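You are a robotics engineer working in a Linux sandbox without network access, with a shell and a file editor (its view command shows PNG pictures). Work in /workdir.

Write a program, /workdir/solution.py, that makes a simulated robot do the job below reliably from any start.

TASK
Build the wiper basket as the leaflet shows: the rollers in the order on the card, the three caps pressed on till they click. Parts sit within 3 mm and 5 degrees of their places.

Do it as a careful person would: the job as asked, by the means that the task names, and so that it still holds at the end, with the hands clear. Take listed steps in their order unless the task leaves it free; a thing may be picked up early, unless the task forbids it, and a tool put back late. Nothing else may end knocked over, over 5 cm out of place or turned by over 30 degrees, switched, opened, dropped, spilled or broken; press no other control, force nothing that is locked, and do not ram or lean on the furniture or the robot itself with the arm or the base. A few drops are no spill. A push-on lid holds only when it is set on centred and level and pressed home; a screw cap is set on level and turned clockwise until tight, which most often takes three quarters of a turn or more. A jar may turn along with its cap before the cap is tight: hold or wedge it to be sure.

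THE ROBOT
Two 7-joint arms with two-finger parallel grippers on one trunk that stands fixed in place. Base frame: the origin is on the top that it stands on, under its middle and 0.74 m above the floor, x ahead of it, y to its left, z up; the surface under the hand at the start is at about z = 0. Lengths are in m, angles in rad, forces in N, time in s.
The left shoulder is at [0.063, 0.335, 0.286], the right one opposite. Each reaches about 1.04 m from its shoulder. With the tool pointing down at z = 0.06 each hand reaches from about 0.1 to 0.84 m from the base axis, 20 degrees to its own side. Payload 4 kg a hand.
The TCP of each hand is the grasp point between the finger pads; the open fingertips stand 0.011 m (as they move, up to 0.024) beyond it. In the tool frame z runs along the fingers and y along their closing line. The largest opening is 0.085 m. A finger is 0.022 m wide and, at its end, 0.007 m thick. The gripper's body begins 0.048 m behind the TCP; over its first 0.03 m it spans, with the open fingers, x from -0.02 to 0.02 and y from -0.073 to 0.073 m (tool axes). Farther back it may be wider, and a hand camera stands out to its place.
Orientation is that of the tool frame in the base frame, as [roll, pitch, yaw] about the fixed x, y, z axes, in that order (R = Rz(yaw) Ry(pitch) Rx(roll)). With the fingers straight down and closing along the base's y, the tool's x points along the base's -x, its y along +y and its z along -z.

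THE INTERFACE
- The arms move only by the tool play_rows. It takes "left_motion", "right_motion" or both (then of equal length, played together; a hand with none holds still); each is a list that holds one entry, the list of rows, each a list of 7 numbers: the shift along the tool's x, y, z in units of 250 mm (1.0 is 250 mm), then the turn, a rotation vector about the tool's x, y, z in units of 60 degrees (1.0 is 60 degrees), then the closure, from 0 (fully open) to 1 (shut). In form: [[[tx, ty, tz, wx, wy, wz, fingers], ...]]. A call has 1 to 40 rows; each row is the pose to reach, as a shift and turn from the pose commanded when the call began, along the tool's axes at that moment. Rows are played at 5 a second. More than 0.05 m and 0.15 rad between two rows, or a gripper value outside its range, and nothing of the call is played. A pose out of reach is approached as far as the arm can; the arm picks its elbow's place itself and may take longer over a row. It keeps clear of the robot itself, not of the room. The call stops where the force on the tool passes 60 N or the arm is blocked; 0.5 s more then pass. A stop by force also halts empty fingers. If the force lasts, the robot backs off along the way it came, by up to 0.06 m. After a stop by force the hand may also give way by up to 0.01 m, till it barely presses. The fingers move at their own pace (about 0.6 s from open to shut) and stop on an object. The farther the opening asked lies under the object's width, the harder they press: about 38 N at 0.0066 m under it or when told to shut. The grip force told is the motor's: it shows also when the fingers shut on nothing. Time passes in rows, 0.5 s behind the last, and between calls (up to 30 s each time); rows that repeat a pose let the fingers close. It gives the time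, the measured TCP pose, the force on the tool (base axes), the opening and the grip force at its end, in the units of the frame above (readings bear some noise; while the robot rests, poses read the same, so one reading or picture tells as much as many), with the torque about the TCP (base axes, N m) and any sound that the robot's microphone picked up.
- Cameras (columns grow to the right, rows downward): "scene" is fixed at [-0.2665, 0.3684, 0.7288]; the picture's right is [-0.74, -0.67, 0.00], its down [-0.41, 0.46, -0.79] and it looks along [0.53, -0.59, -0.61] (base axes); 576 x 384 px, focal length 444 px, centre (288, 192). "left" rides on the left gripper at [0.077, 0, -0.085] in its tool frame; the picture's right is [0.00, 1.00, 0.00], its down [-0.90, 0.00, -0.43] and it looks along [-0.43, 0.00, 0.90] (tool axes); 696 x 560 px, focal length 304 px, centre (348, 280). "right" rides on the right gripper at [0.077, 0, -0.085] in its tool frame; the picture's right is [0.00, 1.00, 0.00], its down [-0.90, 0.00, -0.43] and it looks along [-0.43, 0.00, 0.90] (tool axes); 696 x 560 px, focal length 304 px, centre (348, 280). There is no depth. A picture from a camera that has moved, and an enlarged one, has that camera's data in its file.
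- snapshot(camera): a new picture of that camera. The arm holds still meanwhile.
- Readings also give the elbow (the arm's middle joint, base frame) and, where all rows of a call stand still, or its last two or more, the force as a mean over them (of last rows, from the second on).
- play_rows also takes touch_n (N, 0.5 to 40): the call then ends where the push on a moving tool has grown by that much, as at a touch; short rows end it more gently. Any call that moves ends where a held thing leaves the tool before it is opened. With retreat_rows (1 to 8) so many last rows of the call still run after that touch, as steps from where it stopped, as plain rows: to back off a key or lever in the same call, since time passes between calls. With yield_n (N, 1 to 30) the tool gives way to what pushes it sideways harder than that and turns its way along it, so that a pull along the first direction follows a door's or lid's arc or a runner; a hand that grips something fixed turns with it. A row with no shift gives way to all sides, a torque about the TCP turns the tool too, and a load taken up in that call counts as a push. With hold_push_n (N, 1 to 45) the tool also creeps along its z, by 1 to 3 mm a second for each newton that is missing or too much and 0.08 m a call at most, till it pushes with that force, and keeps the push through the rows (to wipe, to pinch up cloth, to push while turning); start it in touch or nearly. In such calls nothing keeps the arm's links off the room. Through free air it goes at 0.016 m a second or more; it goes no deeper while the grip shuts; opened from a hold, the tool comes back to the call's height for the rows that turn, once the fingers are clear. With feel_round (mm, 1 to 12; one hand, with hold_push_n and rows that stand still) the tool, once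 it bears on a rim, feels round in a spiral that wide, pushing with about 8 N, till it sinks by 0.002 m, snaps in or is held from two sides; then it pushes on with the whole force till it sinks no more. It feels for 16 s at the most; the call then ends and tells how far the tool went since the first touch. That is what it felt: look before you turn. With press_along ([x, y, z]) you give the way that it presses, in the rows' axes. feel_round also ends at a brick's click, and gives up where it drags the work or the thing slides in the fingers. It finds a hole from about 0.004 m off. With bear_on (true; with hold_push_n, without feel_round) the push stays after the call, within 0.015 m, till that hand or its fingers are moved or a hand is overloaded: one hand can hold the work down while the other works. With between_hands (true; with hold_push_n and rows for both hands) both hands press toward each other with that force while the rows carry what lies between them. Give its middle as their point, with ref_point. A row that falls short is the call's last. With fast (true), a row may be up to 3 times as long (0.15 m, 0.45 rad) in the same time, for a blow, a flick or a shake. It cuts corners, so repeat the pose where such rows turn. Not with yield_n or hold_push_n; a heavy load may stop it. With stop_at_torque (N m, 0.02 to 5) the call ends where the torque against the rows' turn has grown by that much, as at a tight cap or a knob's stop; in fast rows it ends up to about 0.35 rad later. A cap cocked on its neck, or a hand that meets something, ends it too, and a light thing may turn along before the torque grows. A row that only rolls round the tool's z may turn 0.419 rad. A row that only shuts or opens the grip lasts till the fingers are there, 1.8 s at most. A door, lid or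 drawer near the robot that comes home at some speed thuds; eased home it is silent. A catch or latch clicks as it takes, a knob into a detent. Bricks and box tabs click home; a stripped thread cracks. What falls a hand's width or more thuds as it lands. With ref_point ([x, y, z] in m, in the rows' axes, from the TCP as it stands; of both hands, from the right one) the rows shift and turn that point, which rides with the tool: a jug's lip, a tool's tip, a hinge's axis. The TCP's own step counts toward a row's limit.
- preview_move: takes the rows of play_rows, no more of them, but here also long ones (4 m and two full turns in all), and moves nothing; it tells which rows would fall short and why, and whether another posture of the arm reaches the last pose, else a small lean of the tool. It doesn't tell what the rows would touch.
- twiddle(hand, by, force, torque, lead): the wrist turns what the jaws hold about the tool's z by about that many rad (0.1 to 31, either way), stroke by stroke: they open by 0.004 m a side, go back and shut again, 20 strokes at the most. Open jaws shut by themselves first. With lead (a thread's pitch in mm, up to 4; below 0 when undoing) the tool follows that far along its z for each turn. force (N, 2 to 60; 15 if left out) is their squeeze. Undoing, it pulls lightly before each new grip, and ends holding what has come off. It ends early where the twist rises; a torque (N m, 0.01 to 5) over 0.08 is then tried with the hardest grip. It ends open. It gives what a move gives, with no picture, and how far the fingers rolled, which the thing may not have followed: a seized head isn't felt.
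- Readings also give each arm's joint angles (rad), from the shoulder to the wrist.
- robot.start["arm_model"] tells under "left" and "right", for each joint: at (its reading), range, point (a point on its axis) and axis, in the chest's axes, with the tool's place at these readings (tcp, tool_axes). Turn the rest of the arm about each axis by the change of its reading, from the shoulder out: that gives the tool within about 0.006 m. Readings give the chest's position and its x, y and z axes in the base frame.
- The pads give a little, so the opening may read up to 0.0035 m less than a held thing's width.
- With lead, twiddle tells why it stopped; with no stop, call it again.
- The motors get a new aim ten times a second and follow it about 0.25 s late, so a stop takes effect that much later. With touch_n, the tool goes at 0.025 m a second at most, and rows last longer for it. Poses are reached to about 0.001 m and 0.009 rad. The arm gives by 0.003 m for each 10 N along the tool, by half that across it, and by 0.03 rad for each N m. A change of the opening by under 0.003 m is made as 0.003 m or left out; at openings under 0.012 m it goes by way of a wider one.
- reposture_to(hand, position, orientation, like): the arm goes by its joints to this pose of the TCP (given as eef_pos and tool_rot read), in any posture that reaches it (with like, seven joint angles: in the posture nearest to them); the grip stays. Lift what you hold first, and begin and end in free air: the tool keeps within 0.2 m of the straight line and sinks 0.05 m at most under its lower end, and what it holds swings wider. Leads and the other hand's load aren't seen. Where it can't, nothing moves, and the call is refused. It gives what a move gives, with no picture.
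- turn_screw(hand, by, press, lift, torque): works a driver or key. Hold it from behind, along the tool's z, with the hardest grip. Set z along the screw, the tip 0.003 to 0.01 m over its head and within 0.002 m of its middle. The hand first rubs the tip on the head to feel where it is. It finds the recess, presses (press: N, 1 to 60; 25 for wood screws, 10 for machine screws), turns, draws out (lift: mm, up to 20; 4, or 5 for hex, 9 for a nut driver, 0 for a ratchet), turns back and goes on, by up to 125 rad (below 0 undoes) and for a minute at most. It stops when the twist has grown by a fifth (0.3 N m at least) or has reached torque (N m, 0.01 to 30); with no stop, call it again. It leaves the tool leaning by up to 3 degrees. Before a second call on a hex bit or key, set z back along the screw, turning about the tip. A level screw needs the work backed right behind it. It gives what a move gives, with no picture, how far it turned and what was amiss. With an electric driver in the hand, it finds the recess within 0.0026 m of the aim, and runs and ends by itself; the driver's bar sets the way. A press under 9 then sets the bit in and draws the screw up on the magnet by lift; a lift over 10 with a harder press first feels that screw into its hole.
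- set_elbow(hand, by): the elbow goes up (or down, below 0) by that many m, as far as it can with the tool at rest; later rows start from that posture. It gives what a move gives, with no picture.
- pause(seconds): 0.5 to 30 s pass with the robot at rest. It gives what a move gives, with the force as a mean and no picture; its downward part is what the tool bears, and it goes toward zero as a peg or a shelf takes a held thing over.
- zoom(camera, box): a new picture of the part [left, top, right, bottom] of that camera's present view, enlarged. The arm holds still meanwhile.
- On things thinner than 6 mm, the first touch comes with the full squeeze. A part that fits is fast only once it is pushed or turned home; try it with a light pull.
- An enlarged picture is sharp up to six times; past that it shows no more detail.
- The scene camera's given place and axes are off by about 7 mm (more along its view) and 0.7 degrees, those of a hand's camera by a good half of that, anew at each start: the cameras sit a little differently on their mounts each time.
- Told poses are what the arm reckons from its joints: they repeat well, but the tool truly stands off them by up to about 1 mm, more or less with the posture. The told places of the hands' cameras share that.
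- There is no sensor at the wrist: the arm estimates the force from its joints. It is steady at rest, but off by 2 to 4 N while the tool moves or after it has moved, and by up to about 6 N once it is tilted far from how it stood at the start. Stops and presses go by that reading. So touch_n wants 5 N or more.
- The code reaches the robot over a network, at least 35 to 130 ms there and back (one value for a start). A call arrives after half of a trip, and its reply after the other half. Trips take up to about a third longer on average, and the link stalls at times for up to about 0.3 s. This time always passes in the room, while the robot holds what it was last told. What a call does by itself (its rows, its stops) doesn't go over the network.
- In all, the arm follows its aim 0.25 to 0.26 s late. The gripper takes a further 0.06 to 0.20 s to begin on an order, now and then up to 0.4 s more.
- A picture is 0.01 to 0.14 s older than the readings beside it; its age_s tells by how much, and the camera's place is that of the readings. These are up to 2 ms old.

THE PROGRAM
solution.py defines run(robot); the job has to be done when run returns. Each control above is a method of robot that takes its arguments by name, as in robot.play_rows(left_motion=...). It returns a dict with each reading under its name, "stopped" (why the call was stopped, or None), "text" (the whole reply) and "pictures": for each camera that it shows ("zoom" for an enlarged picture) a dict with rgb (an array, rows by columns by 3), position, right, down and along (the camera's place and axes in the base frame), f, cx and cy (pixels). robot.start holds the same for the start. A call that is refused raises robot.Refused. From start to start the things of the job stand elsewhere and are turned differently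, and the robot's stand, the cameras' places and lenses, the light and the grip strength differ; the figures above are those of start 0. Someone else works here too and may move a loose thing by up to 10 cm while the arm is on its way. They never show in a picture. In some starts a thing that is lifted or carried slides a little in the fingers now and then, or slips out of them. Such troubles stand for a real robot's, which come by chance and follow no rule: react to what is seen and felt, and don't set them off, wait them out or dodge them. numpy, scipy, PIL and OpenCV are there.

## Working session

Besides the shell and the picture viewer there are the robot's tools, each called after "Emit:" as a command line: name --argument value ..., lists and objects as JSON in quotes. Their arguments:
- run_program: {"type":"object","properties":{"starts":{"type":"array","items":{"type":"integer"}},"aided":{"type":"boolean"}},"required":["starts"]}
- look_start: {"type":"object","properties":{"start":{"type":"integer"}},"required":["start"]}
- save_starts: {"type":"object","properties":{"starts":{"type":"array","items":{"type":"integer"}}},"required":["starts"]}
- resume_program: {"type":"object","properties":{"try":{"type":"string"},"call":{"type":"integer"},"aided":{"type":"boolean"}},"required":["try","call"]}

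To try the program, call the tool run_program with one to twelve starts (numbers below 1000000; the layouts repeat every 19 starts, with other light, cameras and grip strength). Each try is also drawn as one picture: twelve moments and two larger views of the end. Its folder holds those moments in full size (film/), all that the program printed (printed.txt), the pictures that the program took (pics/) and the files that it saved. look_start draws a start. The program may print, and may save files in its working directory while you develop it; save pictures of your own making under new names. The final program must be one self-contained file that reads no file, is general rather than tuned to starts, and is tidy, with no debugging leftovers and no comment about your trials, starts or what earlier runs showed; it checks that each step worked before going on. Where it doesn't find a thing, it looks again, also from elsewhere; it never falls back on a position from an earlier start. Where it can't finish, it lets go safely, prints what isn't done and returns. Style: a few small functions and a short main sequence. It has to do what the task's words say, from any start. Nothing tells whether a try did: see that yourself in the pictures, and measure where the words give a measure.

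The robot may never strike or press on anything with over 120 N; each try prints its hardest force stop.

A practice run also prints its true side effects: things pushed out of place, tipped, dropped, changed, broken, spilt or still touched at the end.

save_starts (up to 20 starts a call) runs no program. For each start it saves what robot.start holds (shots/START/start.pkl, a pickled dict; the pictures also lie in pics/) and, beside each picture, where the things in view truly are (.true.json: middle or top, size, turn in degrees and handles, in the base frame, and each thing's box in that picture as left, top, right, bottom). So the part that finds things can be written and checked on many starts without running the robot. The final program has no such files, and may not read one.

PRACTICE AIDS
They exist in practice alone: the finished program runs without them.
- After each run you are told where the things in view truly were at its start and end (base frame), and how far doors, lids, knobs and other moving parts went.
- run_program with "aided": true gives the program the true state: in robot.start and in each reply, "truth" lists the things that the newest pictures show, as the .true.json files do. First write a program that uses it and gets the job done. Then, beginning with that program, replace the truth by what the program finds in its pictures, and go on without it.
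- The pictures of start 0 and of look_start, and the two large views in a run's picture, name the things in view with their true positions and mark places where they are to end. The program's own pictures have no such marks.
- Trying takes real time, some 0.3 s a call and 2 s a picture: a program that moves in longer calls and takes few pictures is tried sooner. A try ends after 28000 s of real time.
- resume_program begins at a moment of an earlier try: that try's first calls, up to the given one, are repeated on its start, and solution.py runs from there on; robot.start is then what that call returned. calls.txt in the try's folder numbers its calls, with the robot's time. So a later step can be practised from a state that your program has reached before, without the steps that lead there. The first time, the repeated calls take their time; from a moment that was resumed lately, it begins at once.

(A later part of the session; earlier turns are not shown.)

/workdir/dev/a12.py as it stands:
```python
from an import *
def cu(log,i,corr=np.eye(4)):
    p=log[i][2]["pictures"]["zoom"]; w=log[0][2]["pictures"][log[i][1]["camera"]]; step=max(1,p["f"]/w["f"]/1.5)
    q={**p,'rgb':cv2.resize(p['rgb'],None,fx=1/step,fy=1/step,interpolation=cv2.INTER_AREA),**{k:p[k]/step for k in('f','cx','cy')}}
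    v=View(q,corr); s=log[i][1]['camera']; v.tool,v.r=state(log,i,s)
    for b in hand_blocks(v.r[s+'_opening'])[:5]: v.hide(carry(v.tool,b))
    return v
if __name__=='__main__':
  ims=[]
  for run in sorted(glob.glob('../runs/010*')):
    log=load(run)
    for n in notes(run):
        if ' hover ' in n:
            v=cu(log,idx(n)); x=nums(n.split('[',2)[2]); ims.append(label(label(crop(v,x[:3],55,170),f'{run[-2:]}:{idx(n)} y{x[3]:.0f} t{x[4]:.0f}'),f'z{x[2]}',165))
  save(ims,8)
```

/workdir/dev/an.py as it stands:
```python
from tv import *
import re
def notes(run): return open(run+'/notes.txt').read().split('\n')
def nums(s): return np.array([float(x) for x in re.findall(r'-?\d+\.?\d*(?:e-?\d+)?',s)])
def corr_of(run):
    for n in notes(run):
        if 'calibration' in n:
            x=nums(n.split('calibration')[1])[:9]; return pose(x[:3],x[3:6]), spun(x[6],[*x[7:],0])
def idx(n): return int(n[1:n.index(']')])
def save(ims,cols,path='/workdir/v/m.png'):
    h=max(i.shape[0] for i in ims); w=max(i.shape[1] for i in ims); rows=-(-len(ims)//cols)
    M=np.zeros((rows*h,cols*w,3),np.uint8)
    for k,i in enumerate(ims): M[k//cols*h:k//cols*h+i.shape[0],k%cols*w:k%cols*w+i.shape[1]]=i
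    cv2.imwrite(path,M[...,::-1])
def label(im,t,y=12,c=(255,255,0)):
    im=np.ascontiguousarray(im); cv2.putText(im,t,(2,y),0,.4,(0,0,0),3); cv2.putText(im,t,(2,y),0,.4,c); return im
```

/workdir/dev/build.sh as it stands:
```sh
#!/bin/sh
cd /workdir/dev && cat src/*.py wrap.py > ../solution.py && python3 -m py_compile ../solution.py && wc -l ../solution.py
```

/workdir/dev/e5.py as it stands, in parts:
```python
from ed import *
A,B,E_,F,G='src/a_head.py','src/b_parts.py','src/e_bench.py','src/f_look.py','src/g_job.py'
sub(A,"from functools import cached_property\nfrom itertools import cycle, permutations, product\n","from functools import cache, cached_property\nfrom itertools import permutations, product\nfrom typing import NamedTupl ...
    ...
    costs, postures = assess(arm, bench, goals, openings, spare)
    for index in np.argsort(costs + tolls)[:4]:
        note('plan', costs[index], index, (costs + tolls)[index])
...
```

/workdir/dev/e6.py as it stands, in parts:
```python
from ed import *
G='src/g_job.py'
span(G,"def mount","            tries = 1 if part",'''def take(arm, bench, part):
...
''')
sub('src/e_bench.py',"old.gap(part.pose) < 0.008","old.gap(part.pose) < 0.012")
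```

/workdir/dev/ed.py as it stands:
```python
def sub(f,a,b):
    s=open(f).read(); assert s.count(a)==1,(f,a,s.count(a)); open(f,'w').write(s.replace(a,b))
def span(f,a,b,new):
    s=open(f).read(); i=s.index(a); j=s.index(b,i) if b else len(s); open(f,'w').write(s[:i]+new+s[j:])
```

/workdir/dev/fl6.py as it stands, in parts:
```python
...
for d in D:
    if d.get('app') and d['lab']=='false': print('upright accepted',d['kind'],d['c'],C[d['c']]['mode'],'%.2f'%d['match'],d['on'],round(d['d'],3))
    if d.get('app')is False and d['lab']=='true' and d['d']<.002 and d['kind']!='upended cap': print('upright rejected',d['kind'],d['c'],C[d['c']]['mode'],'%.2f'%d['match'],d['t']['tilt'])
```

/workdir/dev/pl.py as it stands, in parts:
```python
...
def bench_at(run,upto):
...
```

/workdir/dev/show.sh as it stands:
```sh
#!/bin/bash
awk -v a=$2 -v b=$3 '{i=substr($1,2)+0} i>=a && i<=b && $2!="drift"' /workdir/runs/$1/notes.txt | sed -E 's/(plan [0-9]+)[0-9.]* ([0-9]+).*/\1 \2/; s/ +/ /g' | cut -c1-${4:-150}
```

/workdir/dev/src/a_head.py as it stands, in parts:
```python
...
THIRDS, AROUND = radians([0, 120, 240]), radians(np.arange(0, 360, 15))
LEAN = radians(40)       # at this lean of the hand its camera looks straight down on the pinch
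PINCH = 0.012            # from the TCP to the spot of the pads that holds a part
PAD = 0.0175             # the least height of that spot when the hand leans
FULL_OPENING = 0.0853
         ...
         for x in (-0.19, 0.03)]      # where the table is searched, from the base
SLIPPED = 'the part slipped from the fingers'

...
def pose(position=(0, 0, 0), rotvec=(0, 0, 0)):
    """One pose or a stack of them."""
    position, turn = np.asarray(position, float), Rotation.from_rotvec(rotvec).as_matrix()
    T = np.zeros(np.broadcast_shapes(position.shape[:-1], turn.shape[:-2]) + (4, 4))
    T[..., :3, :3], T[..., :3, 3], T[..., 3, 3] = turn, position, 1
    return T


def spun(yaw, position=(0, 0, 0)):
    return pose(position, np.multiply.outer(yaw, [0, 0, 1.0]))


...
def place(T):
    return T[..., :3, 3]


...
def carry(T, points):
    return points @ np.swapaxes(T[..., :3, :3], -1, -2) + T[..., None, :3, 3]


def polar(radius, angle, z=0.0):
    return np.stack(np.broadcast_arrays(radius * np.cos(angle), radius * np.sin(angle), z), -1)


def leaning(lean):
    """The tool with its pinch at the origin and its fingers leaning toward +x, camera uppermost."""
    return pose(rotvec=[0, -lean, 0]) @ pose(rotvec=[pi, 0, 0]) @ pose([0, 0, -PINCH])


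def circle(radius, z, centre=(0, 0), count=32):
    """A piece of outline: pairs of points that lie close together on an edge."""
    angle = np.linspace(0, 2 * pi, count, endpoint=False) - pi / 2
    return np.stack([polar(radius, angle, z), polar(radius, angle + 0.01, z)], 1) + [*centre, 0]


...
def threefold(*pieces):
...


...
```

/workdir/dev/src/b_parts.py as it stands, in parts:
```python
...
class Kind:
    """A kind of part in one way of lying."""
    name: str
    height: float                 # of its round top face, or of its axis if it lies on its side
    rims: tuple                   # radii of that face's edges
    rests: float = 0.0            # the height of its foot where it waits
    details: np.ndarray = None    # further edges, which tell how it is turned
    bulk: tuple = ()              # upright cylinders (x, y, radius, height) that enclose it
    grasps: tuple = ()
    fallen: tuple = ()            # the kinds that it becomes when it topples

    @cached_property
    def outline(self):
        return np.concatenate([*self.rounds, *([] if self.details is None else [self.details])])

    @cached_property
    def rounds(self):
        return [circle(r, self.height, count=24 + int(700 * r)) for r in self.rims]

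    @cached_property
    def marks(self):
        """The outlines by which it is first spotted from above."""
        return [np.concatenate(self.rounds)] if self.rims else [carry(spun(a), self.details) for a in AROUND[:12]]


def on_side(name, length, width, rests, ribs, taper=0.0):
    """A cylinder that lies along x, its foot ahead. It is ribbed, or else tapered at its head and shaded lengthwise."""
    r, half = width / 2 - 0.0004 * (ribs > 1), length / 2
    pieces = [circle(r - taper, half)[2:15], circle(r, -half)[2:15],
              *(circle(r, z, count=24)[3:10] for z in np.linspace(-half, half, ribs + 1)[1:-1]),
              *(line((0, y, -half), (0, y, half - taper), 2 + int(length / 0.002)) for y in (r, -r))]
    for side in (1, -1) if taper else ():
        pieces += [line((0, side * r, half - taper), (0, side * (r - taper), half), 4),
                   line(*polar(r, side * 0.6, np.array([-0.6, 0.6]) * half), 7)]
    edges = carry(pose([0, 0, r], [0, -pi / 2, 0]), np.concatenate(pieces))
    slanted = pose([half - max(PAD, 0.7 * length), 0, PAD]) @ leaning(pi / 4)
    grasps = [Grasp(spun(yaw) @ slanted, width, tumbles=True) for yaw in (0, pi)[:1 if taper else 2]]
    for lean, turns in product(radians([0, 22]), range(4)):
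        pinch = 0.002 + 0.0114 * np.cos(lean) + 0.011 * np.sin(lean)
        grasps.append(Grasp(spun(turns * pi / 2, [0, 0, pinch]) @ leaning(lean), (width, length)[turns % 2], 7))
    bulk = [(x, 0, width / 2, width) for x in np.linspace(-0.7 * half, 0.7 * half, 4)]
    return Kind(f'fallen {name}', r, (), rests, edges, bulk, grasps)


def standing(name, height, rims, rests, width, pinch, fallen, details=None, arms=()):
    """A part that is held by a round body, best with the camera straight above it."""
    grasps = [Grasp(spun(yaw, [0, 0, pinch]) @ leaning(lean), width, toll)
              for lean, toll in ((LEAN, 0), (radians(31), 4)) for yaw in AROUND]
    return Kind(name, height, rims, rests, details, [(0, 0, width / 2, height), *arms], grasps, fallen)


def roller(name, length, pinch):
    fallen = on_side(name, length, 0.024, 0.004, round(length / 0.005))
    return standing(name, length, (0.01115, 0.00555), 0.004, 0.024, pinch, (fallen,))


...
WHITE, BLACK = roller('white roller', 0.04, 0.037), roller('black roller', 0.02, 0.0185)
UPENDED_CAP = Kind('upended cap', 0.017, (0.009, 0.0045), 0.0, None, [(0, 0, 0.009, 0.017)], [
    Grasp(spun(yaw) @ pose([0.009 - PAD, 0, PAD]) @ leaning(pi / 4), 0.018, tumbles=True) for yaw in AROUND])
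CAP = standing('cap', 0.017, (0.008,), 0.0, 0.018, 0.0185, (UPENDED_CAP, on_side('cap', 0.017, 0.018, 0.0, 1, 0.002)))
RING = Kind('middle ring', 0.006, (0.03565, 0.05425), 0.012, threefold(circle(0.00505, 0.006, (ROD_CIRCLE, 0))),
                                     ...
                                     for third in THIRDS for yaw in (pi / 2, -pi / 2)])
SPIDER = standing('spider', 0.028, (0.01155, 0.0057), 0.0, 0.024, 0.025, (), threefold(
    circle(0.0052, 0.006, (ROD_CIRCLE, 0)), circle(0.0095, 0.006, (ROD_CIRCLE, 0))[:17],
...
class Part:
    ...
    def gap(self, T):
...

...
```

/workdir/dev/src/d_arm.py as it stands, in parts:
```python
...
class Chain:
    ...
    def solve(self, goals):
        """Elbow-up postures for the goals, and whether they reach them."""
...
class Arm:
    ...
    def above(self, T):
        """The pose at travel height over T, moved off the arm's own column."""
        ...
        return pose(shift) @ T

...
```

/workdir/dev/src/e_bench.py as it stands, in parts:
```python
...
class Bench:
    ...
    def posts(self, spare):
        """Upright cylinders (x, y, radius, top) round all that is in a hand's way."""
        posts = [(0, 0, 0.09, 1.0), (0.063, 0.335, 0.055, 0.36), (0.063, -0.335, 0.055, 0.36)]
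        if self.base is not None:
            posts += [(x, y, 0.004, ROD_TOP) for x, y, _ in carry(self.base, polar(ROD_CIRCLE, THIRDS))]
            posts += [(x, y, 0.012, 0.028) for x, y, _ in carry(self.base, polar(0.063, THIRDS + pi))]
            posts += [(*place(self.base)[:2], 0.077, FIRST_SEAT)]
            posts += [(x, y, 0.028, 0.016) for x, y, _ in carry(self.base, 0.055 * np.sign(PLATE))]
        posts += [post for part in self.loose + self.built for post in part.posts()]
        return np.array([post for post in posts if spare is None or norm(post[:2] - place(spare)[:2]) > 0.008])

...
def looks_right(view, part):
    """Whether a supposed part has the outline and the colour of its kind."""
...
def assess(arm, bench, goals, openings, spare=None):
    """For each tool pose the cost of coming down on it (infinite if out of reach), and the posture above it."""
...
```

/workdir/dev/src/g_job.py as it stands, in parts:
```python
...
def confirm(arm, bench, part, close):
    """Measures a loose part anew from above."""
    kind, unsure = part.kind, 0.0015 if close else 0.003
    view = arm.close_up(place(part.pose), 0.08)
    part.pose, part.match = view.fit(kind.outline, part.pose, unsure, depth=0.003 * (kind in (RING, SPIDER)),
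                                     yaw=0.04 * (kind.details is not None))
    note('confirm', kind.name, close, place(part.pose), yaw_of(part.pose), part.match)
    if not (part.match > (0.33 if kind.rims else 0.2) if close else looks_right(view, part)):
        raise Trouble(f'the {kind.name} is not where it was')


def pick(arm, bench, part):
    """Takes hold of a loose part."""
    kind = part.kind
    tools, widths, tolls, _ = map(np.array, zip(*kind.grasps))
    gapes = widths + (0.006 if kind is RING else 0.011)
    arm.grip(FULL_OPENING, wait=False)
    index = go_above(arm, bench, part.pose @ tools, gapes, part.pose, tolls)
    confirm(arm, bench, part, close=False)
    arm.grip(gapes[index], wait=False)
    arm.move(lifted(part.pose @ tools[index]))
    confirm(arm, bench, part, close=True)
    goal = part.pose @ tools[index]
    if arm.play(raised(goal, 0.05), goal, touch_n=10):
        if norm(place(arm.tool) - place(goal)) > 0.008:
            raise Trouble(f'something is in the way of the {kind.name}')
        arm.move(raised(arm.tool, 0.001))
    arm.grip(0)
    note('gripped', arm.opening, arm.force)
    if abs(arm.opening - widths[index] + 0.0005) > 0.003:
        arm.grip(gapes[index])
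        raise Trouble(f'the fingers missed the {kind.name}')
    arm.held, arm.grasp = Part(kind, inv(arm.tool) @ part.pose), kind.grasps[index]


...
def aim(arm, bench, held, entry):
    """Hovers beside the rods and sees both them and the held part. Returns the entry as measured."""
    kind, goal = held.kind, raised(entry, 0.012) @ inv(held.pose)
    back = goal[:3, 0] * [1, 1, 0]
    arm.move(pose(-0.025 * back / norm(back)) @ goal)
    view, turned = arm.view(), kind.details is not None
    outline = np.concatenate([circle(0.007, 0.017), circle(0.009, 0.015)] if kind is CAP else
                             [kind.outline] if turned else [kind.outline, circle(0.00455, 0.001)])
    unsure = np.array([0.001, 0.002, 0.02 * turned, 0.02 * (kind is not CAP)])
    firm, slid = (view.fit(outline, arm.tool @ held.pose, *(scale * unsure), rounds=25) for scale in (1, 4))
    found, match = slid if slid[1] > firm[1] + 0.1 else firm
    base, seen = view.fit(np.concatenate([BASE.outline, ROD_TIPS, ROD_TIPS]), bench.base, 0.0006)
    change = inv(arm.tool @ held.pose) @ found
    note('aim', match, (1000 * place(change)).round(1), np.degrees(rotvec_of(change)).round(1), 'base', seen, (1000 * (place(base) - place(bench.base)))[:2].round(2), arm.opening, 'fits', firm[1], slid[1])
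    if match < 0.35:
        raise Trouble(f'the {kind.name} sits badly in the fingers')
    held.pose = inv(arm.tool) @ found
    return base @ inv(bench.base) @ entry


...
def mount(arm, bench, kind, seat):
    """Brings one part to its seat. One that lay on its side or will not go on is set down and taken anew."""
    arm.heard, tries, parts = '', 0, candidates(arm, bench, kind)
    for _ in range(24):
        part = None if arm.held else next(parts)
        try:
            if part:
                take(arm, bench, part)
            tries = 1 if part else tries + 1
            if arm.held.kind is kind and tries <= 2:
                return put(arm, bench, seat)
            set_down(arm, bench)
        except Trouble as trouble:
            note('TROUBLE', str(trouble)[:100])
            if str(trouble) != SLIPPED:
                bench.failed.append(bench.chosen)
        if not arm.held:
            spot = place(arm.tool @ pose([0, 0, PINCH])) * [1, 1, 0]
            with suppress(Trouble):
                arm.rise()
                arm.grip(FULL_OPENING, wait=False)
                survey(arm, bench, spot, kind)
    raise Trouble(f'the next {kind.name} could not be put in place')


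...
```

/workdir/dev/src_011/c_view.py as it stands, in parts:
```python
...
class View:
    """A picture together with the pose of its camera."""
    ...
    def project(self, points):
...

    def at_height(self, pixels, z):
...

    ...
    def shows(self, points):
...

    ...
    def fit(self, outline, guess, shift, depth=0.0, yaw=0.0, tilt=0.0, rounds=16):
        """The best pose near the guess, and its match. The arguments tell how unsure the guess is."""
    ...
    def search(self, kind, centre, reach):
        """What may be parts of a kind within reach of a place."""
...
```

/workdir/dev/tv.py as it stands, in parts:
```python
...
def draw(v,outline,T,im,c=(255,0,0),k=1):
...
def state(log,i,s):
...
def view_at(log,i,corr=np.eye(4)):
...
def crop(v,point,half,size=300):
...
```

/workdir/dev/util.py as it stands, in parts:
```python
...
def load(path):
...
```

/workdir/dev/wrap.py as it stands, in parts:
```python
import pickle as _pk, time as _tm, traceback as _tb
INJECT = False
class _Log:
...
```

```bash
cd /workdir/dev; cat > pl4.py <<'E'
from a12 import *
log=load('../runs/016_start124'); corr,base=corr_of('../runs/016_start124')
def posts(v,k=2):
    im=cv2.resize(v.rgb.astype(np.uint8),None,fx=k,fy=k,interpolation=cv2.INTER_CUBIC)
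    for x,y,r,zs in ((0,0,.09,(0,.1,.2,.3,.4)),(.063,.335,.055,(0,.1,.2,.3))):
        for z in zs: draw(v,circle(r,z,(x,y),60),np.eye(4),im,(255,0,0) if z else (255,255,0),k)
    return im
ims=[posts(View(log[0][2]['pictures']['scene']))[:,300:]]
best=[]
for i,e in enumerate(log):
    if e[0]=='snapshot':
        v=view_at(log,i,corr); p=v.project(np.array([[0,0,.1],[.063,.335,.1]])); best.append((norm(p-v.centre+[0,80],axis=1).max(),i))
best.sort(); print(best[:5])
ims.append(cv2.resize(posts(view_at(log,best[0][1],corr)),None,fx=.65,fy=.65,interpolation=cv2.INTER_AREA))
save(ims,2)
E
python3 pl4.py
```

```text
[(np.float64(281.8769243160055), 33), (np.float64(296.2307688228548), 425), (np.float64(332.58744441686736), 356), (np.float64(372.59530746258594), 190), (np.float64(383.46941142600105), 48)]
```

View /workdir/v/m.png

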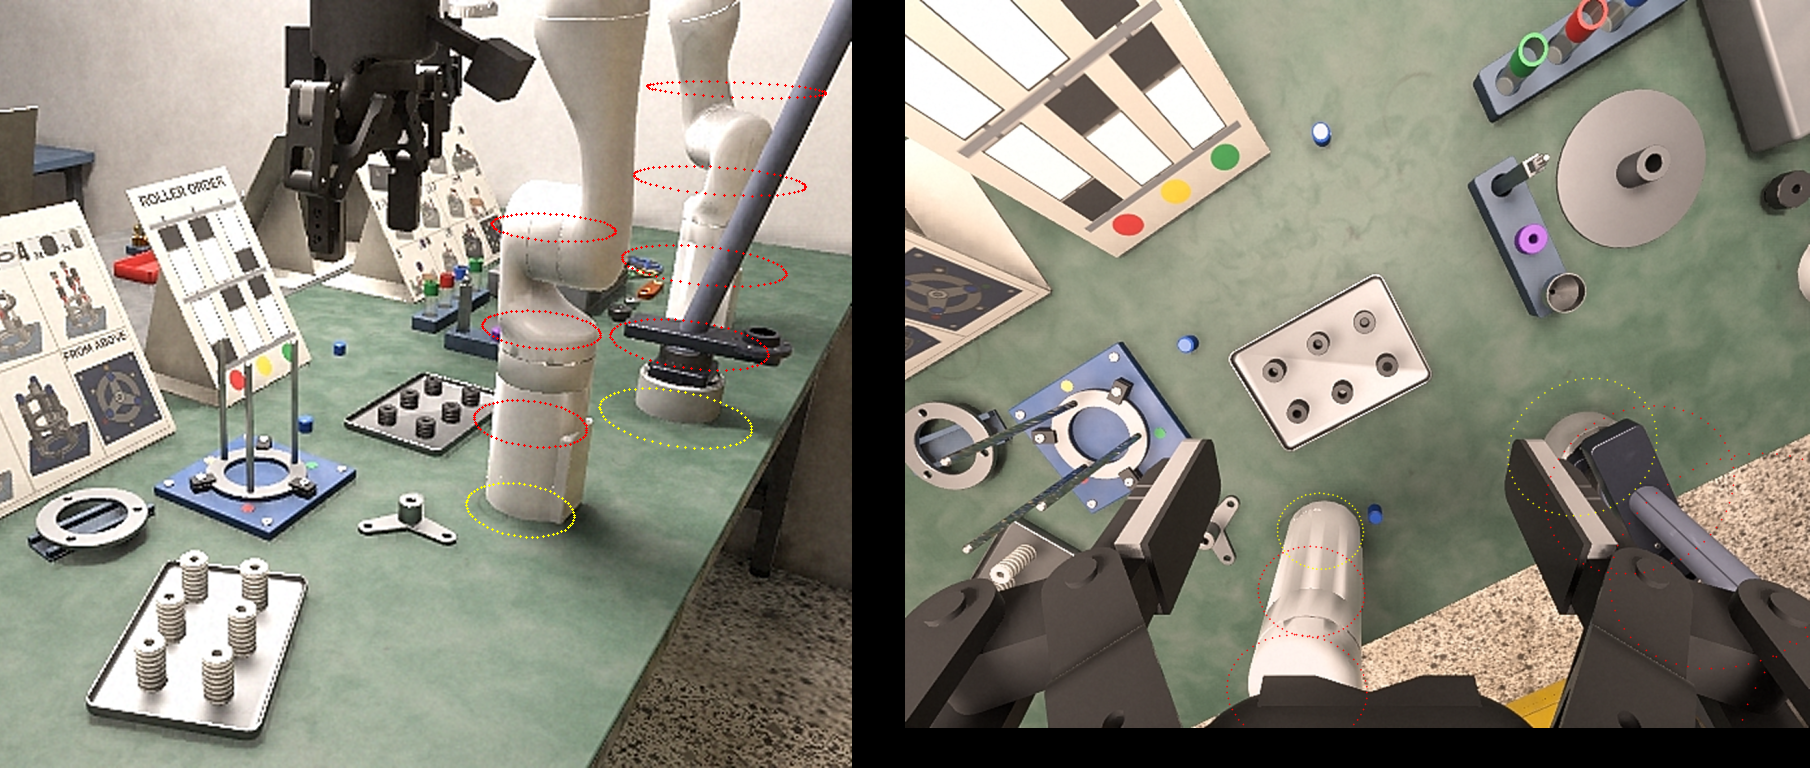

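```bash
cd /workdir/dev; cat > pl5.py <<'E'
from a12 import *
log=load('../runs/016_start124'); corr,base=corr_of('../runs/016_start124')
a=View(log[0][2]['pictures']['scene']); b=view_at(log,33,corr)
def ray(v,p): return v.camera[:3,:3]@np.r_[(np.array(p)-v.centre)/v.f,1]
n1=np.cross(ray(a,[(695+300)/2,318/2]),ray(a,[(848+300)/2,5/2])); n2=np.cross(ray(b,[(1640-905)/1.3,497/1.3]),ray(b,[(1735-905)/1.3,578/1.3]))
for z in (.1,.2,.3,.5,.7):
    print(z,np.linalg.solve([n1,n2,[0,0,1]],[n1@place(a.camera),n2@place(b.camera),z]))
for z in (.08,.1,.12): print(z,a.at_height(np.array([[(628+300)/2,325/2],[(790+300)/2,345/2]]),z)[:,:2].ravel(),b.at_height(np.array([[(1600-905)/1.3,428/1.3],[(1645-905)/1.3,425/1.3]]),z)[:,:2].ravel())
E
python3 pl5.py
```

```text
0.1 [0.003 0.003 0.1  ]
0.2 [-0.022 -0.002  0.2  ]
0.3 [-0.046 -0.007  0.3  ]
0.5 [-0.095 -0.018  0.5  ]
0.7 [-0.144 -0.028  0.7  ]
0.08 [ 0.094 -0.079 -0.097 -0.127] [ 0.068 -0.001  0.049 -0.041]
0.1 [ 0.078 -0.02  -0.104 -0.065] [ 0.082  0.006  0.064 -0.031]
0.12 [ 0.062  0.039 -0.111 -0.004] [ 0.095  0.014  0.078 -0.022]
```

```bash
cd /workdir/dev; f(){ ./show.sh "$@" | grep -v " plan "; }; f 016_start176 222 285 230;  f 016_start161 62 76 200; f 016_start174 318 332 200; f 016_start84 172 196 200; f 016_start177 140 160 260; f 016_start177 232 240 200;  f 016_start177 283 291 200
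```

```text
[226] confirm black roller False [ 0.2324 -0.0329 0.004 ] 0.0 0.6235
[228] confirm black roller True [ 0.2319 -0.0332 0.004 ] 0.0 0.3693
[230] gripped 0.0 [3.1 2.1 2.2]
[231] TROUBLE the fingers missed the black roller
[235] loose wr(277,561)0.69 c(431,-108)0.76 c(468,-78)0.77 c(422,-161)0.74 br(211,26)0.70 s(375,-9)0.84 br(177,-37)0.67
[238] confirm black roller False [0.2113 0.0247 0.004 ] 0.0 0.6155
[240] confirm black roller True [0.2108 0.025 0.004 ] 0.0 0.312
[240] TROUBLE the black roller is not where it was
[244] loose wr(277,561)0.69 c(431,-108)0.76 c(468,-78)0.77 c(422,-161)0.74 s(375,-9)0.84 br(177,-36)0.75 br(211,26)0.74
[247] confirm black roller False [ 0.1777 -0.0363 0.004 ] 0.0 0.6282
[249] confirm black roller True [ 0.178 -0.038 0.004] 0.0 0.2463
[249] TROUBLE the black roller is not where it was
[253] loose wr(277,561)0.69 c(431,-108)0.76 c(468,-78)0.77 c(422,-161)0.74 s(375,-9)0.84 br(211,26)0.74 br(178,-37)0.72
[256] confirm black roller False [0.2111 0.0246 0.004 ] 0.0 0.5969
[258] confirm black roller True [0.211 0.0239 0.004 ] 0.0 0.4015
[260] gripped 0.0237 [3.2 0.1 5.4]
[266] aim 0.7013 [ 0.2 -0.7 0. ] [-1. 1. 0.] base 0.3965 [ 0.67 -0.92] 0.0237 fits 0.7013 0.7038
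[268] lowered [ 1. -1.1 -0.4] -0.0 True
[273] confirm black roller False [ 0.1774 -0.0362 0.004 ] 0.0 0.6098
[275] confirm black roller True [ 0.1767 -0.0367 0.004 ] 0.0 0.2858
[275] TROUBLE the black roller is not where it was
[279] loose wr(277,561)0.69 c(431,-108)0.76 c(468,-78)0.77 c(422,-161)0.74 s(375,-9)0.84 br(177,-37)0.72
[283] confirm black roller False [ 0.1776 -0.0368 0.004 ] 0.0 0.6094
[285] confirm black roller True [ 0.178 -0.0369 0.004 ] 0.0 0.3794
[64] confirm white roller False [0.2062 0.0075 0.004 ] 0.0 0.585
[66] confirm white roller True [0.2058 0.0072 0.004 ] 0.0 0.6005
[68] gripped 0.0 [-1.5 0.1 1.6]
[69] TROUBLE the fingers missed the white roller
[73] loose mr(430,133)0.83 wr(174,84)0.68 br(276,-269)0.72 br(249,-318)0.69 br(223,-238)0.69 br(200,-294)0.68 c(487,-108)0.71 s(435,-249)0.71 c(315,-486)0.72 c(427,-437)0.69 br(251,-189)0.69 wr(156,29
[76] confirm white roller False [0.2297 0.0586 0.004 ] 0.0 0.5734
[320] confirm cap False [ 0.4397 -0.2044 0. ] 0.0 0.7425
[322] confirm cap True [ 0.4386 -0.2043 0. ] 0.0 0.5866
[324] gripped 0.0 [-1.7 -0.8 -2.6]
[325] TROUBLE the fingers missed the cap
[329] loose c(364,-516)0.74 c(416,-113)0.73
[332] confirm cap False [ 0.4162 -0.1137 0. ] 0.0 0.7424
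[173] loose br(286,159)0.75 br(232,163)0.72 c(386,77)0.64 s(399,313)0.70 c(407,550)0.73 wr(258,-35)0.58 c(73,174)0.74 br(230,224)0.78
[176] confirm white roller False [ 0.2595 -0.0354 0.004 ] 0.0 0.3973
[176] TROUBLE the white roller is not where it was
[179] loose br(286,159)0.75 s(399,313)0.70 c(407,550)0.73 c(73,174)0.74 br(230,224)0.78 wr(258,-35)0.52 br(232,166)0.73 c(386,78)0.71
[182] confirm white roller False [ 0.2594 -0.0348 0.004 ] 0.0 0.4058
[182] TROUBLE the white roller is not where it was
[185] loose br(286,159)0.75 s(399,313)0.70 c(407,550)0.73 c(73,174)0.74 br(230,224)0.78 br(232,166)0.73 c(386,78)0.71 wr(259,-36)0.52
[188] confirm white roller False [ 0.2595 -0.0343 0.004 ] 0.0 0.3797
[188] TROUBLE the white roller is not where it was
[191] loose br(286,159)0.75 s(399,313)0.70 c(407,550)0.73 c(73,174)0.74 br(230,224)0.78 br(232,166)0.73 c(386,78)0.71 wr(258,-34)0.53
[194] loose br(286,159)0.75 c(407,550)0.73 c(73,174)0.74 br(230,224)0.78 br(232,166)0.73 c(386,78)0.71 wr(258,-34)0.53 s(398,313)0.82
[142] confirm black roller False [0.1589 0.1845 0.004 ] 0.0 0.5424
[144] confirm black roller True [0.159 0.183 0.004] 0.0 0.3032
[144] TROUBLE the black roller is not where it was
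[149] loose s(357,-9)0.77 c(454,243)0.74 c(272,-104)0.74 c(275,-191)0.72 mr(415,429)0.88 wr(289,495)0.79 wr(234,498)0.69 fw(226,352)0.42 br(115,151)0.74 br(158,185)0.68 br(189,62)0.74 br(149,105)0.69
[152] confirm black roller False [0.1901 0.0623 0.004 ] 0.0 0.6136
[154] confirm black roller True [0.1891 0.0623 0.004 ] 0.0 0.2998
[154] TROUBLE the black roller is not where it was
[159] loose s(357,-9)0.77 c(454,243)0.74 c(272,-104)0.74 c(275,-191)0.72 mr(415,429)0.88 wr(289,495)0.79 wr(234,498)0.69 fw(226,352)0.42 br(115,151)0.74 br(149,105)0.69 br(159,185)0.72 br(189,63)0.73
[234] confirm black roller False [0.1164 0.1505 0.004 ] 0.0 0.6338
[236] confirm black roller True [0.1166 0.1501 0.004 ] 0.0 0.328
[236] TROUBLE the black roller is not where it was
[285] confirm black roller False [0.1166 0.1507 0.004 ] 0.0 0.5913
[287] confirm black roller True [0.1175 0.15 0.004 ] 0.0 0.234
[287] TROUBLE the black roller is not where it was
```

```bash
cd /workdir/dev; cat > cb.py <<'E'
from a12 import *
ims=[]
for s,I in ((176,(226,228,240,249,258,275)),(177,(142,144,154,236,287,297))):
    run=f'../runs/016_start{s}'; log=load(run); corr,base=corr_of(run)
    for n in notes(run):
        if ' confirm ' in n and idx(n) in I:
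            v=cu(log,idx(n),corr); x=nums(n.split('[',2)[2]); P=x[:3]+[0,0,.02]; h=int(v.f*.025/norm(P-place(v.camera)))
            im=crop(v,P,h,220)
            for p in (v.project(BLACK.outline[::3,0]+x[:3])-v.project(P))*110/h+110: cv2.circle(im,tuple(p.round().astype(int)),1,(255,0,0),-1)
            ims.append(label(im,f'{s}:{idx(n)} {x[-1]:.2f} h{h}'))
save(ims,6)
E
python3 cb.py; cat ../runs/016_*/notes.txt | grep confirm | grep True | awk '{k=$3; m=$NF; gsub(/\]/,"",m); print k, m}' | sort -k1,1 -k2,2n | awk '{a[$1]=a[$1]" "sprintf("%.2f",$2); n[$1]++} END{for(k in a) print k, n[k], substr(a[k],1,110)}'
```

```text
spider 11  0.76 0.76 0.78 0.79 0.80 0.80 0.81 0.82 0.83 0.83 0.85
fallen 6  0.37 0.37 0.37 0.38 0.38 0.38
cap 32  0.42 0.44 0.48 0.51 0.52 0.52 0.53 0.54 0.54 0.56 0.56 0.59 0.59 0.60 0.60 0.62 0.62 0.64 0.64 0.64 0.65 0.66
white 73  0.50 0.50 0.53 0.53 0.54 0.54 0.55 0.55 0.55 0.55 0.56 0.56 0.56 0.56 0.57 0.57 0.57 0.57 0.58 0.59 0.60 0.60
middle 13  0.80 0.82 0.84 0.85 0.85 0.85 0.86 0.86 0.86 0.86 0.86 0.86 0.87
black 81  0.23 0.25 0.27 0.29 0.30 0.30 0.31 0.33 0.35 0.36 0.37 0.37 0.37 0.38 0.38 0.40 0.41 0.43 0.44 0.44 0.44 0.46
```

View /workdir/v/m.png

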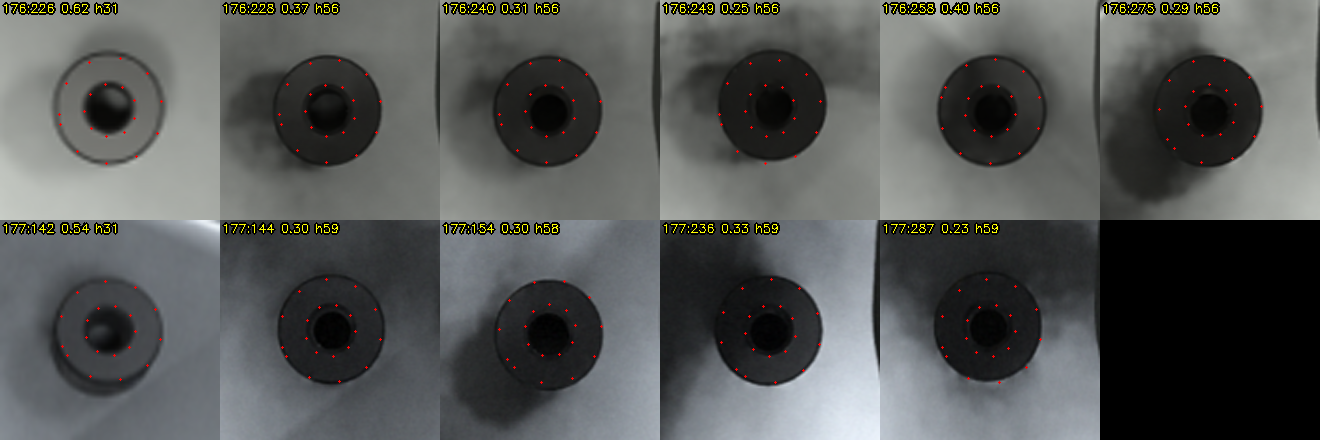

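```bash
cd /workdir/dev; cat > cb2.py <<'E'
from a12 import *
import copy
def scaled(v,k):
    w=View.__new__(View); w.__dict__.update({a:getattr(v,a) for a in ('camera','told')})
    w.rgb=cv2.resize(v.rgb,None,fx=k,fy=k,interpolation=cv2.INTER_AREA); w.clear=cv2.resize(v.clear,None,fx=k,fy=k,interpolation=cv2.INTER_NEAREST); w.f=v.f*k; w.centre=(v.centre+.5)*k-.5; return w
def one(run):
    log=load(run); corr,base=corr_of(run); out=[]; far=None
    for n in notes(run):
        w=n.split()
        if len(w)<3 or w[1]!='confirm' or w[2] not in ('black','white'): continue
        x=nums(n.split('[',2)[2]); K=BLACK if w[2]=='black' else WHITE
        if 'False' in n: far=x[:3]
        v=cu(log,idx(n),corr); R=[]
        for k,radii in ((1,(.01115,.00555)),(.67,(.01115,.00555)),(1,(.0118,.0047)),(.67,(.0118,.0047)),(.67,(.0115,.005)),(1,(.0115,.005)),(1,(.0122,.0047))):
            o=np.concatenate([circle(r,K.height,count=24+int(700*r)) for r in radii]); u=scaled(v,k)
            T,m=u.fit(o,pose(far),.0015); neg=u.fit(o,pose(far+[0,.028,0]),.0015)[1]
            R.append((m,*(1000*(place(T)-far)[:2]),neg))
        out.append((w[2],'True' in n,np.array(R)))
    return out
from multiprocessing import Pool
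cv2.setNumThreads(1)
D=sum(Pool(2).map(one,sorted(glob.glob('../runs/016_*'))),[])
for k in ('black','white'):
  for close in (False,True):
    A=np.array([d[2] for d in D if d[0]==k and d[1]==close]); print(k,close,len(A))
    for j in range(A.shape[1]): print('  ',j,'match',np.percentile(A[:,j,0],[0,5,50]).round(2),'dev',np.percentile(norm(A[:,j,1:3],axis=1),[50,90,100]).round(2),'neg',np.percentile(A[:,j,3],[50,100]).round(2))
E
time python3 cb2.py
```

```text
black False 81
   0 match [0.54 0.59 0.65] dev [0.07 0.1  0.14] neg [0.08 0.16]
   1 match [0.51 0.55 0.61] dev [0.41 0.9  1.19] neg [0.08 0.18]
   2 match [0.5  0.56 0.63] dev [0.64 0.99 1.21] neg [0.07 0.17]
   3 match [0.5  0.53 0.59] dev [0.72 1.36 1.88] neg [0.08 0.19]
   4 match [0.51 0.54 0.6 ] dev [0.62 1.03 1.63] neg [0.08 0.19]
   5 match [0.54 0.58 0.64] dev [0.52 0.95 1.21] neg [0.07 0.17]
   6 match [0.54 0.57 0.64] dev [0.69 1.11 1.4 ] neg [0.07 0.18]
black True 81
   0 match [0.23 0.3  0.55] dev [0.82 1.41 1.76] neg [0.09 0.45]
   1 match [0.29 0.36 0.56] dev [0.81 1.23 1.75] neg [0.11 0.47]
   2 match [0.39 0.45 0.56] dev [0.85 1.32 1.76] neg [0.1  0.38]
   3 match [0.41 0.49 0.58] dev [0.82 1.23 1.87] neg [0.11 0.38]
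   4 match [0.37 0.44 0.58] dev [0.77 1.33 1.82] neg [0.1  0.42]
   5 match [0.32 0.36 0.57] dev [0.73 1.25 1.77] neg [0.09 0.4 ]
   6 match [0.39 0.44 0.55] dev [0.83 1.24 1.62] neg [0.1  0.39]
white False 78
   0 match [0.38 0.53 0.72] dev [0.06 0.09 0.11] neg [0.08 0.36]
   1 match [0.53 0.57 0.71] dev [0.1  0.77 1.28] neg [0.09 0.4 ]
   2 match [0.55 0.6  0.72] dev [0.31 0.74 1.43] neg [0.07 0.35]
   3 match [0.52 0.59 0.69] dev [0.29 0.89 1.18] neg [0.08 0.38]
   4 match [0.53 0.6  0.7 ] dev [0.19 0.85 1.25] neg [0.08 0.39]
   5 match [0.48 0.6  0.73] dev [0.16 0.78 2.01] neg [0.07 0.35]
   6 match [0.56 0.61 0.68] dev [0.41 0.7  1.21] neg [0.07 0.26]
white True 73
   0 match [0.5  0.53 0.62] dev [0.56 0.96 1.14] neg [0.12 0.43]
   1 match [0.51 0.56 0.62] dev [0.58 1.05 1.65] neg [0.13 0.51]
   2 match [0.58 0.6  0.68] dev [0.5  1.2  1.49] neg [0.12 0.36]
   3 match [0.58 0.61 0.69] dev [0.58 1.11 1.49] neg [0.12 0.45]
   4 match [0.58 0.61 0.68] dev [0.53 1.19 1.74] neg [0.12 0.48]
   5 match [0.59 0.61 0.67] dev [0.54 1.16 1.58] neg [0.12 0.39]
   6 match [0.56 0.57 0.66] dev [0.56 1.05 1.32] neg [0.12 0.35]
real	2m21.487s
user	4m0.497s
sys	0m29.093s
```

```bash
cd /workdir/dev; cat > cb3.py <<'E'
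from a12 import *
import dataclasses
def one(run):
    log=load(run); corr,base=corr_of(run); N=notes(run); out=[]
    I=[idx(n) for n in N if ' loose ' in n][:3]; V=[view_at(log,i,corr) for i in I if log[i][0]=='snapshot']
    T=[nums(n.split('[',2)[2])[:3] for n in N if ' confirm ' in n and 'roller True' in n]; K=['white' in n for n in N if ' confirm ' in n and 'roller True' in n]
    for radii in ((.01115,.00555),(.0118,.0047),(.0115,.005)):
        R=[]
        for kind in (WHITE,BLACK):
            k2=dataclasses.replace(kind,rims=radii)
            for v in V:
                for p in v.search(k2,place(v.camera),.3):
                    q=Part(kind,p.pose,p.match); d=[norm((t-place(p.pose))[:2]) for t,w in zip(T,K) if w==(kind is WHITE)]
                    if min(d)<.005 and v.shows(carry(q.pose,polar(.017,AROUND,kind.height))).min()==1: R.append((kind is WHITE,1,p.match,bool(looks_right(v,q))))
                    elif looks_right(v,q) and q.gap(base)>.1: R.append((kind is WHITE,0,p.match,1))
        out.append(np.array(R))
    return out
from multiprocessing import Pool
cv2.setNumThreads(1)
D=Pool(2).map(one,sorted(glob.glob('../runs/016_*')+glob.glob('../runs/009_*')))
for j in range(3):
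    A=np.concatenate([d[j] for d in D])
    for w in (0,1):
        t=A[(A[:,0]==w)&(A[:,1]==1)]; f=A[(A[:,0]==w)&(A[:,1]==0)]
        print(j,'bw'[w],'true',len(t),'accepted',t[:,3].sum(),np.percentile(t[:,2],[0,2,10,50]).round(2),'other',len(f),np.percentile(f[:,2],[10,50,90]).round(2))
E
time python3 cb3.py
```

```text
multiprocessing.pool.RemoteTraceback: 
"""
Traceback (most recent call last):
  File "/workdir/dev/cb3.py", line 4, in one
    log=load(run); corr,base=corr_of(run); N=notes(run); out=[]
                   ^^^^^^^^^
TypeError: cannot unpack non-iterable NoneType object
"""

The above exception was the direct cause of the following exception:

Traceback (most recent call last):
  File "/workdir/dev/cb3.py", line 20, in <module>
    D=Pool(2).map(one,sorted(glob.glob('../runs/016_*')+glob.glob('../runs/009_*')))
TypeError: cannot unpack non-iterable NoneType object

real	0m47.206s
user	1m26.779s
sys	0m2.484s
```

```bash
cd /workdir/dev; sed -i "s/^    log=load(run); corr,base=corr_of(run); N=notes(run); out=\[\]/    if not corr_of(run): return\n&/; s/^for j in range(3):/D=[d for d in D if d]\n&/" cb3.py; time python3 cb3.py
```

```text
0 b true 256 accepted 255.0 [0.5  0.52 0.58 0.66] other 4 [0.51 0.56 0.63]
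0 w true 170 accepted 157.0 [0.32 0.35 0.48 0.66] other 35 [0.46 0.58 0.67]
1 b true 255 accepted 253.0 [0.39 0.52 0.57 0.66] other 4 [0.49 0.55 0.6 ]
1 w true 172 accepted 167.0 [0.38 0.41 0.52 0.7 ] other 35 [0.43 0.57 0.68]
2 b true 256 accepted 254.0 [0.47 0.54 0.58 0.67] other 4 [0.5  0.56 0.62]
2 w true 171 accepted 166.0 [0.35 0.4  0.51 0.69] other 36 [0.44 0.58 0.7 ]
real	0m47.251s
user	1m28.880s
sys	0m2.770s
```

```bash
cd /workdir/dev; cat > cb4.py <<'E'
from a12 import *
def one(run):
    log=load(run); corr,base=corr_of(run); N=notes(run); out=[]
    for n in N:
        w=n.split()
        if len(w)<2: continue
        if w[1]=='confirm': name=w[2]; P=pose(nums(n.split('[',2)[2])[:3])
        if w[1]=='gripped': side=[k for k in log[idx(n)][1] if 'motion' in k][0][:-7]; H=inv(state(log,idx(n),side)[0])@P
        if w[1]=='aim' and name in('black','white'):
            K=BLACK if name=='black' else WHITE; v=view_at(log,idx(n),corr); R=[]
            for radii in ((.01115,.00555),(.0118,.0047)):
                o=np.concatenate([*(circle(r,K.height,count=24+int(700*r)) for r in radii),circle(.00455,.001)])
                T,m=v.fit(o,v.tool@H,.001,.002,0,.02,rounds=25); c=inv(v.tool@H)@T; R.append([m,*(1000*place(c))])
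            out.append((name,np.array(R)))
    return out
from multiprocessing import Pool
cv2.setNumThreads(1)
D=sum(Pool(2).map(one,sorted(glob.glob('../runs/016_*'))),[])
for k in ('black','white'):
    A=np.array([d[1] for d in D if d[0]==k])
    for j in (0,1): print(k,j,'match',np.percentile(A[:,j,0],[0,5,50]).round(2),'lateral',np.percentile(norm(A[:,j,1:3],axis=1),[50,90,100]).round(2),'z',np.percentile(A[:,j,3],[0,10,50,90,100]).round(2))
    print('  diff',np.percentile(norm(A[:,0,1:3]-A[:,1,1:3],axis=1),[50,90,100]).round(2))
E
time python3 cb4.py; cat ../runs/016_*/notes.txt | grep -c " felt "; cat ../runs/016_*/notes.txt | grep " lowered " | wc -l;  cat ../runs/016_*/notes.txt | grep -B1 " felt " | grep lowered | cut -c1-60
```

```text
black 0 match [0.57 0.61 0.73] lateral [0.8  1.65 2.  ] z [-1.48 -0.68  0.34  1.33  6.06]
black 1 match [0.5  0.55 0.69] lateral [0.83 1.63 2.04] z [-6.41 -3.19 -0.12  1.6   2.57]
  diff [0.07 0.2  0.85]
white 0 match [0.36 0.43 0.58] lateral [0.84 1.59 2.05] z [-4.46 -0.01  1.36  2.29  3.11]
white 1 match [0.52 0.55 0.64] lateral [0.98 1.66 2.17] z [-5.28 -3.99 -2.58 -0.16  1.84]
  diff [0.19 0.46 2.45]
17
214
[367] lowered [-0.1 -0.6  9.5] -0.0 True
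real	0m26.851s
user	0m48.836s
sys	0m2.764s
```

```bash
cd /workdir/dev; cat > e7.py <<'E'
from ed import *
A,B,E_,F,G='src/a_head.py','src/b_parts.py','src/e_bench.py','src/f_look.py','src/g_job.py'
sub(B,"    fallen: tuple = ()            # the kinds that it becomes when it topples\n","    fallen: tuple = ()            # the kinds that it becomes when it topples\n    gripped: list = None          # the edges that show best in the hand, if they are not its outline\n")
sub(B,"product(radians([0, 22]), range(4))","product(radians([0, 22, 45]), range(4))")
sub(B,"def standing(name, height, rims, rests, width, pinch, fallen, details=None, arms=()):","def standing(name, height, rims, rests, width, pinch, details=None, arms=(), **more):")
sub(B,"((LEAN, 0), (radians(31), 4))","zip(radians([40, 31, 52]), (0, 4, 9))")
sub(B,"*arms], grasps, fallen)","*arms], grasps, **more)")
sub(B,"    return standing(name, length, (0.01115, 0.00555), 0.004, 0.024, pinch, (fallen,))","""    gripped = [circle(0.01115, length), circle(0.00555, length, count=27), circle(0.00455, 0.001)]
    return standing(name, length, (0.0118, 0.0047), 0.004, 0.024, pinch, fallen=(fallen,), gripped=gripped)""")
sub(B,"CAP = standing('cap', 0.017, (0.008,), 0.0, 0.018, 0.0185, (UPENDED_CAP, on_side('cap', 0.017, 0.018, 0.0, 1, 0.002)))",
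"CAP = standing('cap', 0.017, (0.008,), 0.0, 0.018, 0.0185, gripped=[circle(0.007, 0.017), circle(0.009, 0.015)],\n               fallen=(UPENDED_CAP, on_side('cap', 0.017, 0.018, 0.0, 1, 0.002)))")
sub(B,"0.024, 0.025, (), threefold(","0.024, 0.025, threefold(")
sub(A,"LEAN = radians(40)       # at this lean of the hand its camera looks straight down on the pinch\n","")
sub(B,'"""A part that is held by a round body, best with the camera straight above it."""','"""A part that is held by a round body, best at a lean of 40 degrees: the camera is then straight above it."""')
span(G,"    outline = np.concatenate([circle(0.007","    unsure =","    outline = np.concatenate(kind.gripped or [kind.outline])\n")
sub(E_,"        posts = [(0, 0, 0.09, 1.0), (0.063, 0.335, 0.055, 0.36), (0.063, -0.335, 0.055, 0.36)]\n","        posts = list(STANDS)\n")
sub(A,"SLIPPED = ","STANDS = [(0.02, 0, 0.075, 0.135), (-0.06, 0, 0.07, 1.0),      # x, y, radius and top of the robot's own posts\n          (0.063, 0.335, 0.05, 0.36), (0.063, -0.335, 0.05, 0.36)]\nSLIPPED = ")
sub(F,"np.argsort(costs + tolls)[:4]","np.argsort(costs + tolls)[:6]")
sub(G,"(0.33 if kind.rims else 0.2)","(0.3 if kind.rims else 0.2)")
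sub(G,"    if abs(arm.opening - widths[index] + 0.0005) > 0.003:","    if not -0.0035 < arm.opening - widths[index] < (0.0025 if kind.rims else 0.007):")
sub(G,"            spot = place(arm.tool @ pose([0, 0, PINCH])) * [1, 1, 0]\n","            spot = place(part.pose if part in bench.refuted else arm.tool @ pose([0, 0, PINCH])) * [1, 1, 0]\n")
E
python3 e7.py; ./build.sh; grep -n "LEAN" src/*.py | grep -v CARD_LEAN; cat > pl3.py <<'E'
from pl import *
log,b,arm=bench_at('../runs/016_start124',312)
def top(kind,T,n=6):
    tools,w,tolls,tum=map(np.array,zip(*kind.grasps)); c=assess(arm,b,T@tools,w+.011,T)[0]; return ' '.join('%d:%.0f'%(k,c[k]) for k in np.argsort(c+tolls)[:n])
for p in ((.0567,.258),(.069,.409),(.072,.174),(.14,.335),(.02,.27),(0,.4),(.1,.08)): print(p,top(CAP,pose([*p,0])))
for p in ((.0567,.258),(.069,.409),(.14,.335),(.1,.08)):
    tools=spun(AROUND)@leaning(radians(13)); cams=tools@arm.mount; G=arm.above(pose([*p,0]-place(cams)-.42*cams[:,:3,2])@tools); c=assess(arm,b,G,FULL_OPENING)[0]; k=c.argmin(); print(p,k,np.sort(c)[:3],place(G[k]@arm.mount))
log,b,arm=bench_at('../runs/016_start177',312)
print(top(WHITE.fallen[0],spun(1.5,[.228,.352,.004])))
E
python3 pl3.py
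```

```text
1077 ../solution.py
(0.0567, 0.258) 7:9 8:10 56:9 6:47 57:41 55:156
(0.069, 0.409) 18:5 17:6 19:7 16:9 66:5 65:6
(0.072, 0.174) 9:4 10:4 8:4 32:5 33:5 34:5
(0.14, 0.335) 12:5 13:5 11:7 10:10 61:5 60:6
(0.02, 0.27) 3:10 2:14 51:10 50:14 55:181 6:190
(0, 0.4) 18:8 19:8 20:10 21:10 22:12 65:6
(0.1, 0.08) 11:3 12:3 36:3 10:7 35:5 37:5
(0.0567, 0.258) 20 [0.751 0.773 0.82 ] [0.123 0.034 0.41 ]
(0.069, 0.409) 21 [0.737 0.747 0.762] [0.229 0.504 0.41 ]
(0.14, 0.335) 20 [0.288 0.307 0.32 ] [0.331 0.221 0.41 ]
(0.1, 0.08) 17 [0.583 0.602 0.623] [ 0.077 -0.007  0.41 ]
7:15 11:16 2:inf 0:inf 3:inf 4:inf
```

```bash
cd /workdir/dev; sed -i 's/^INJECT = False/INJECT = True/' wrap.py; ./build.sh
```

```text
1077 ../solution.py
```

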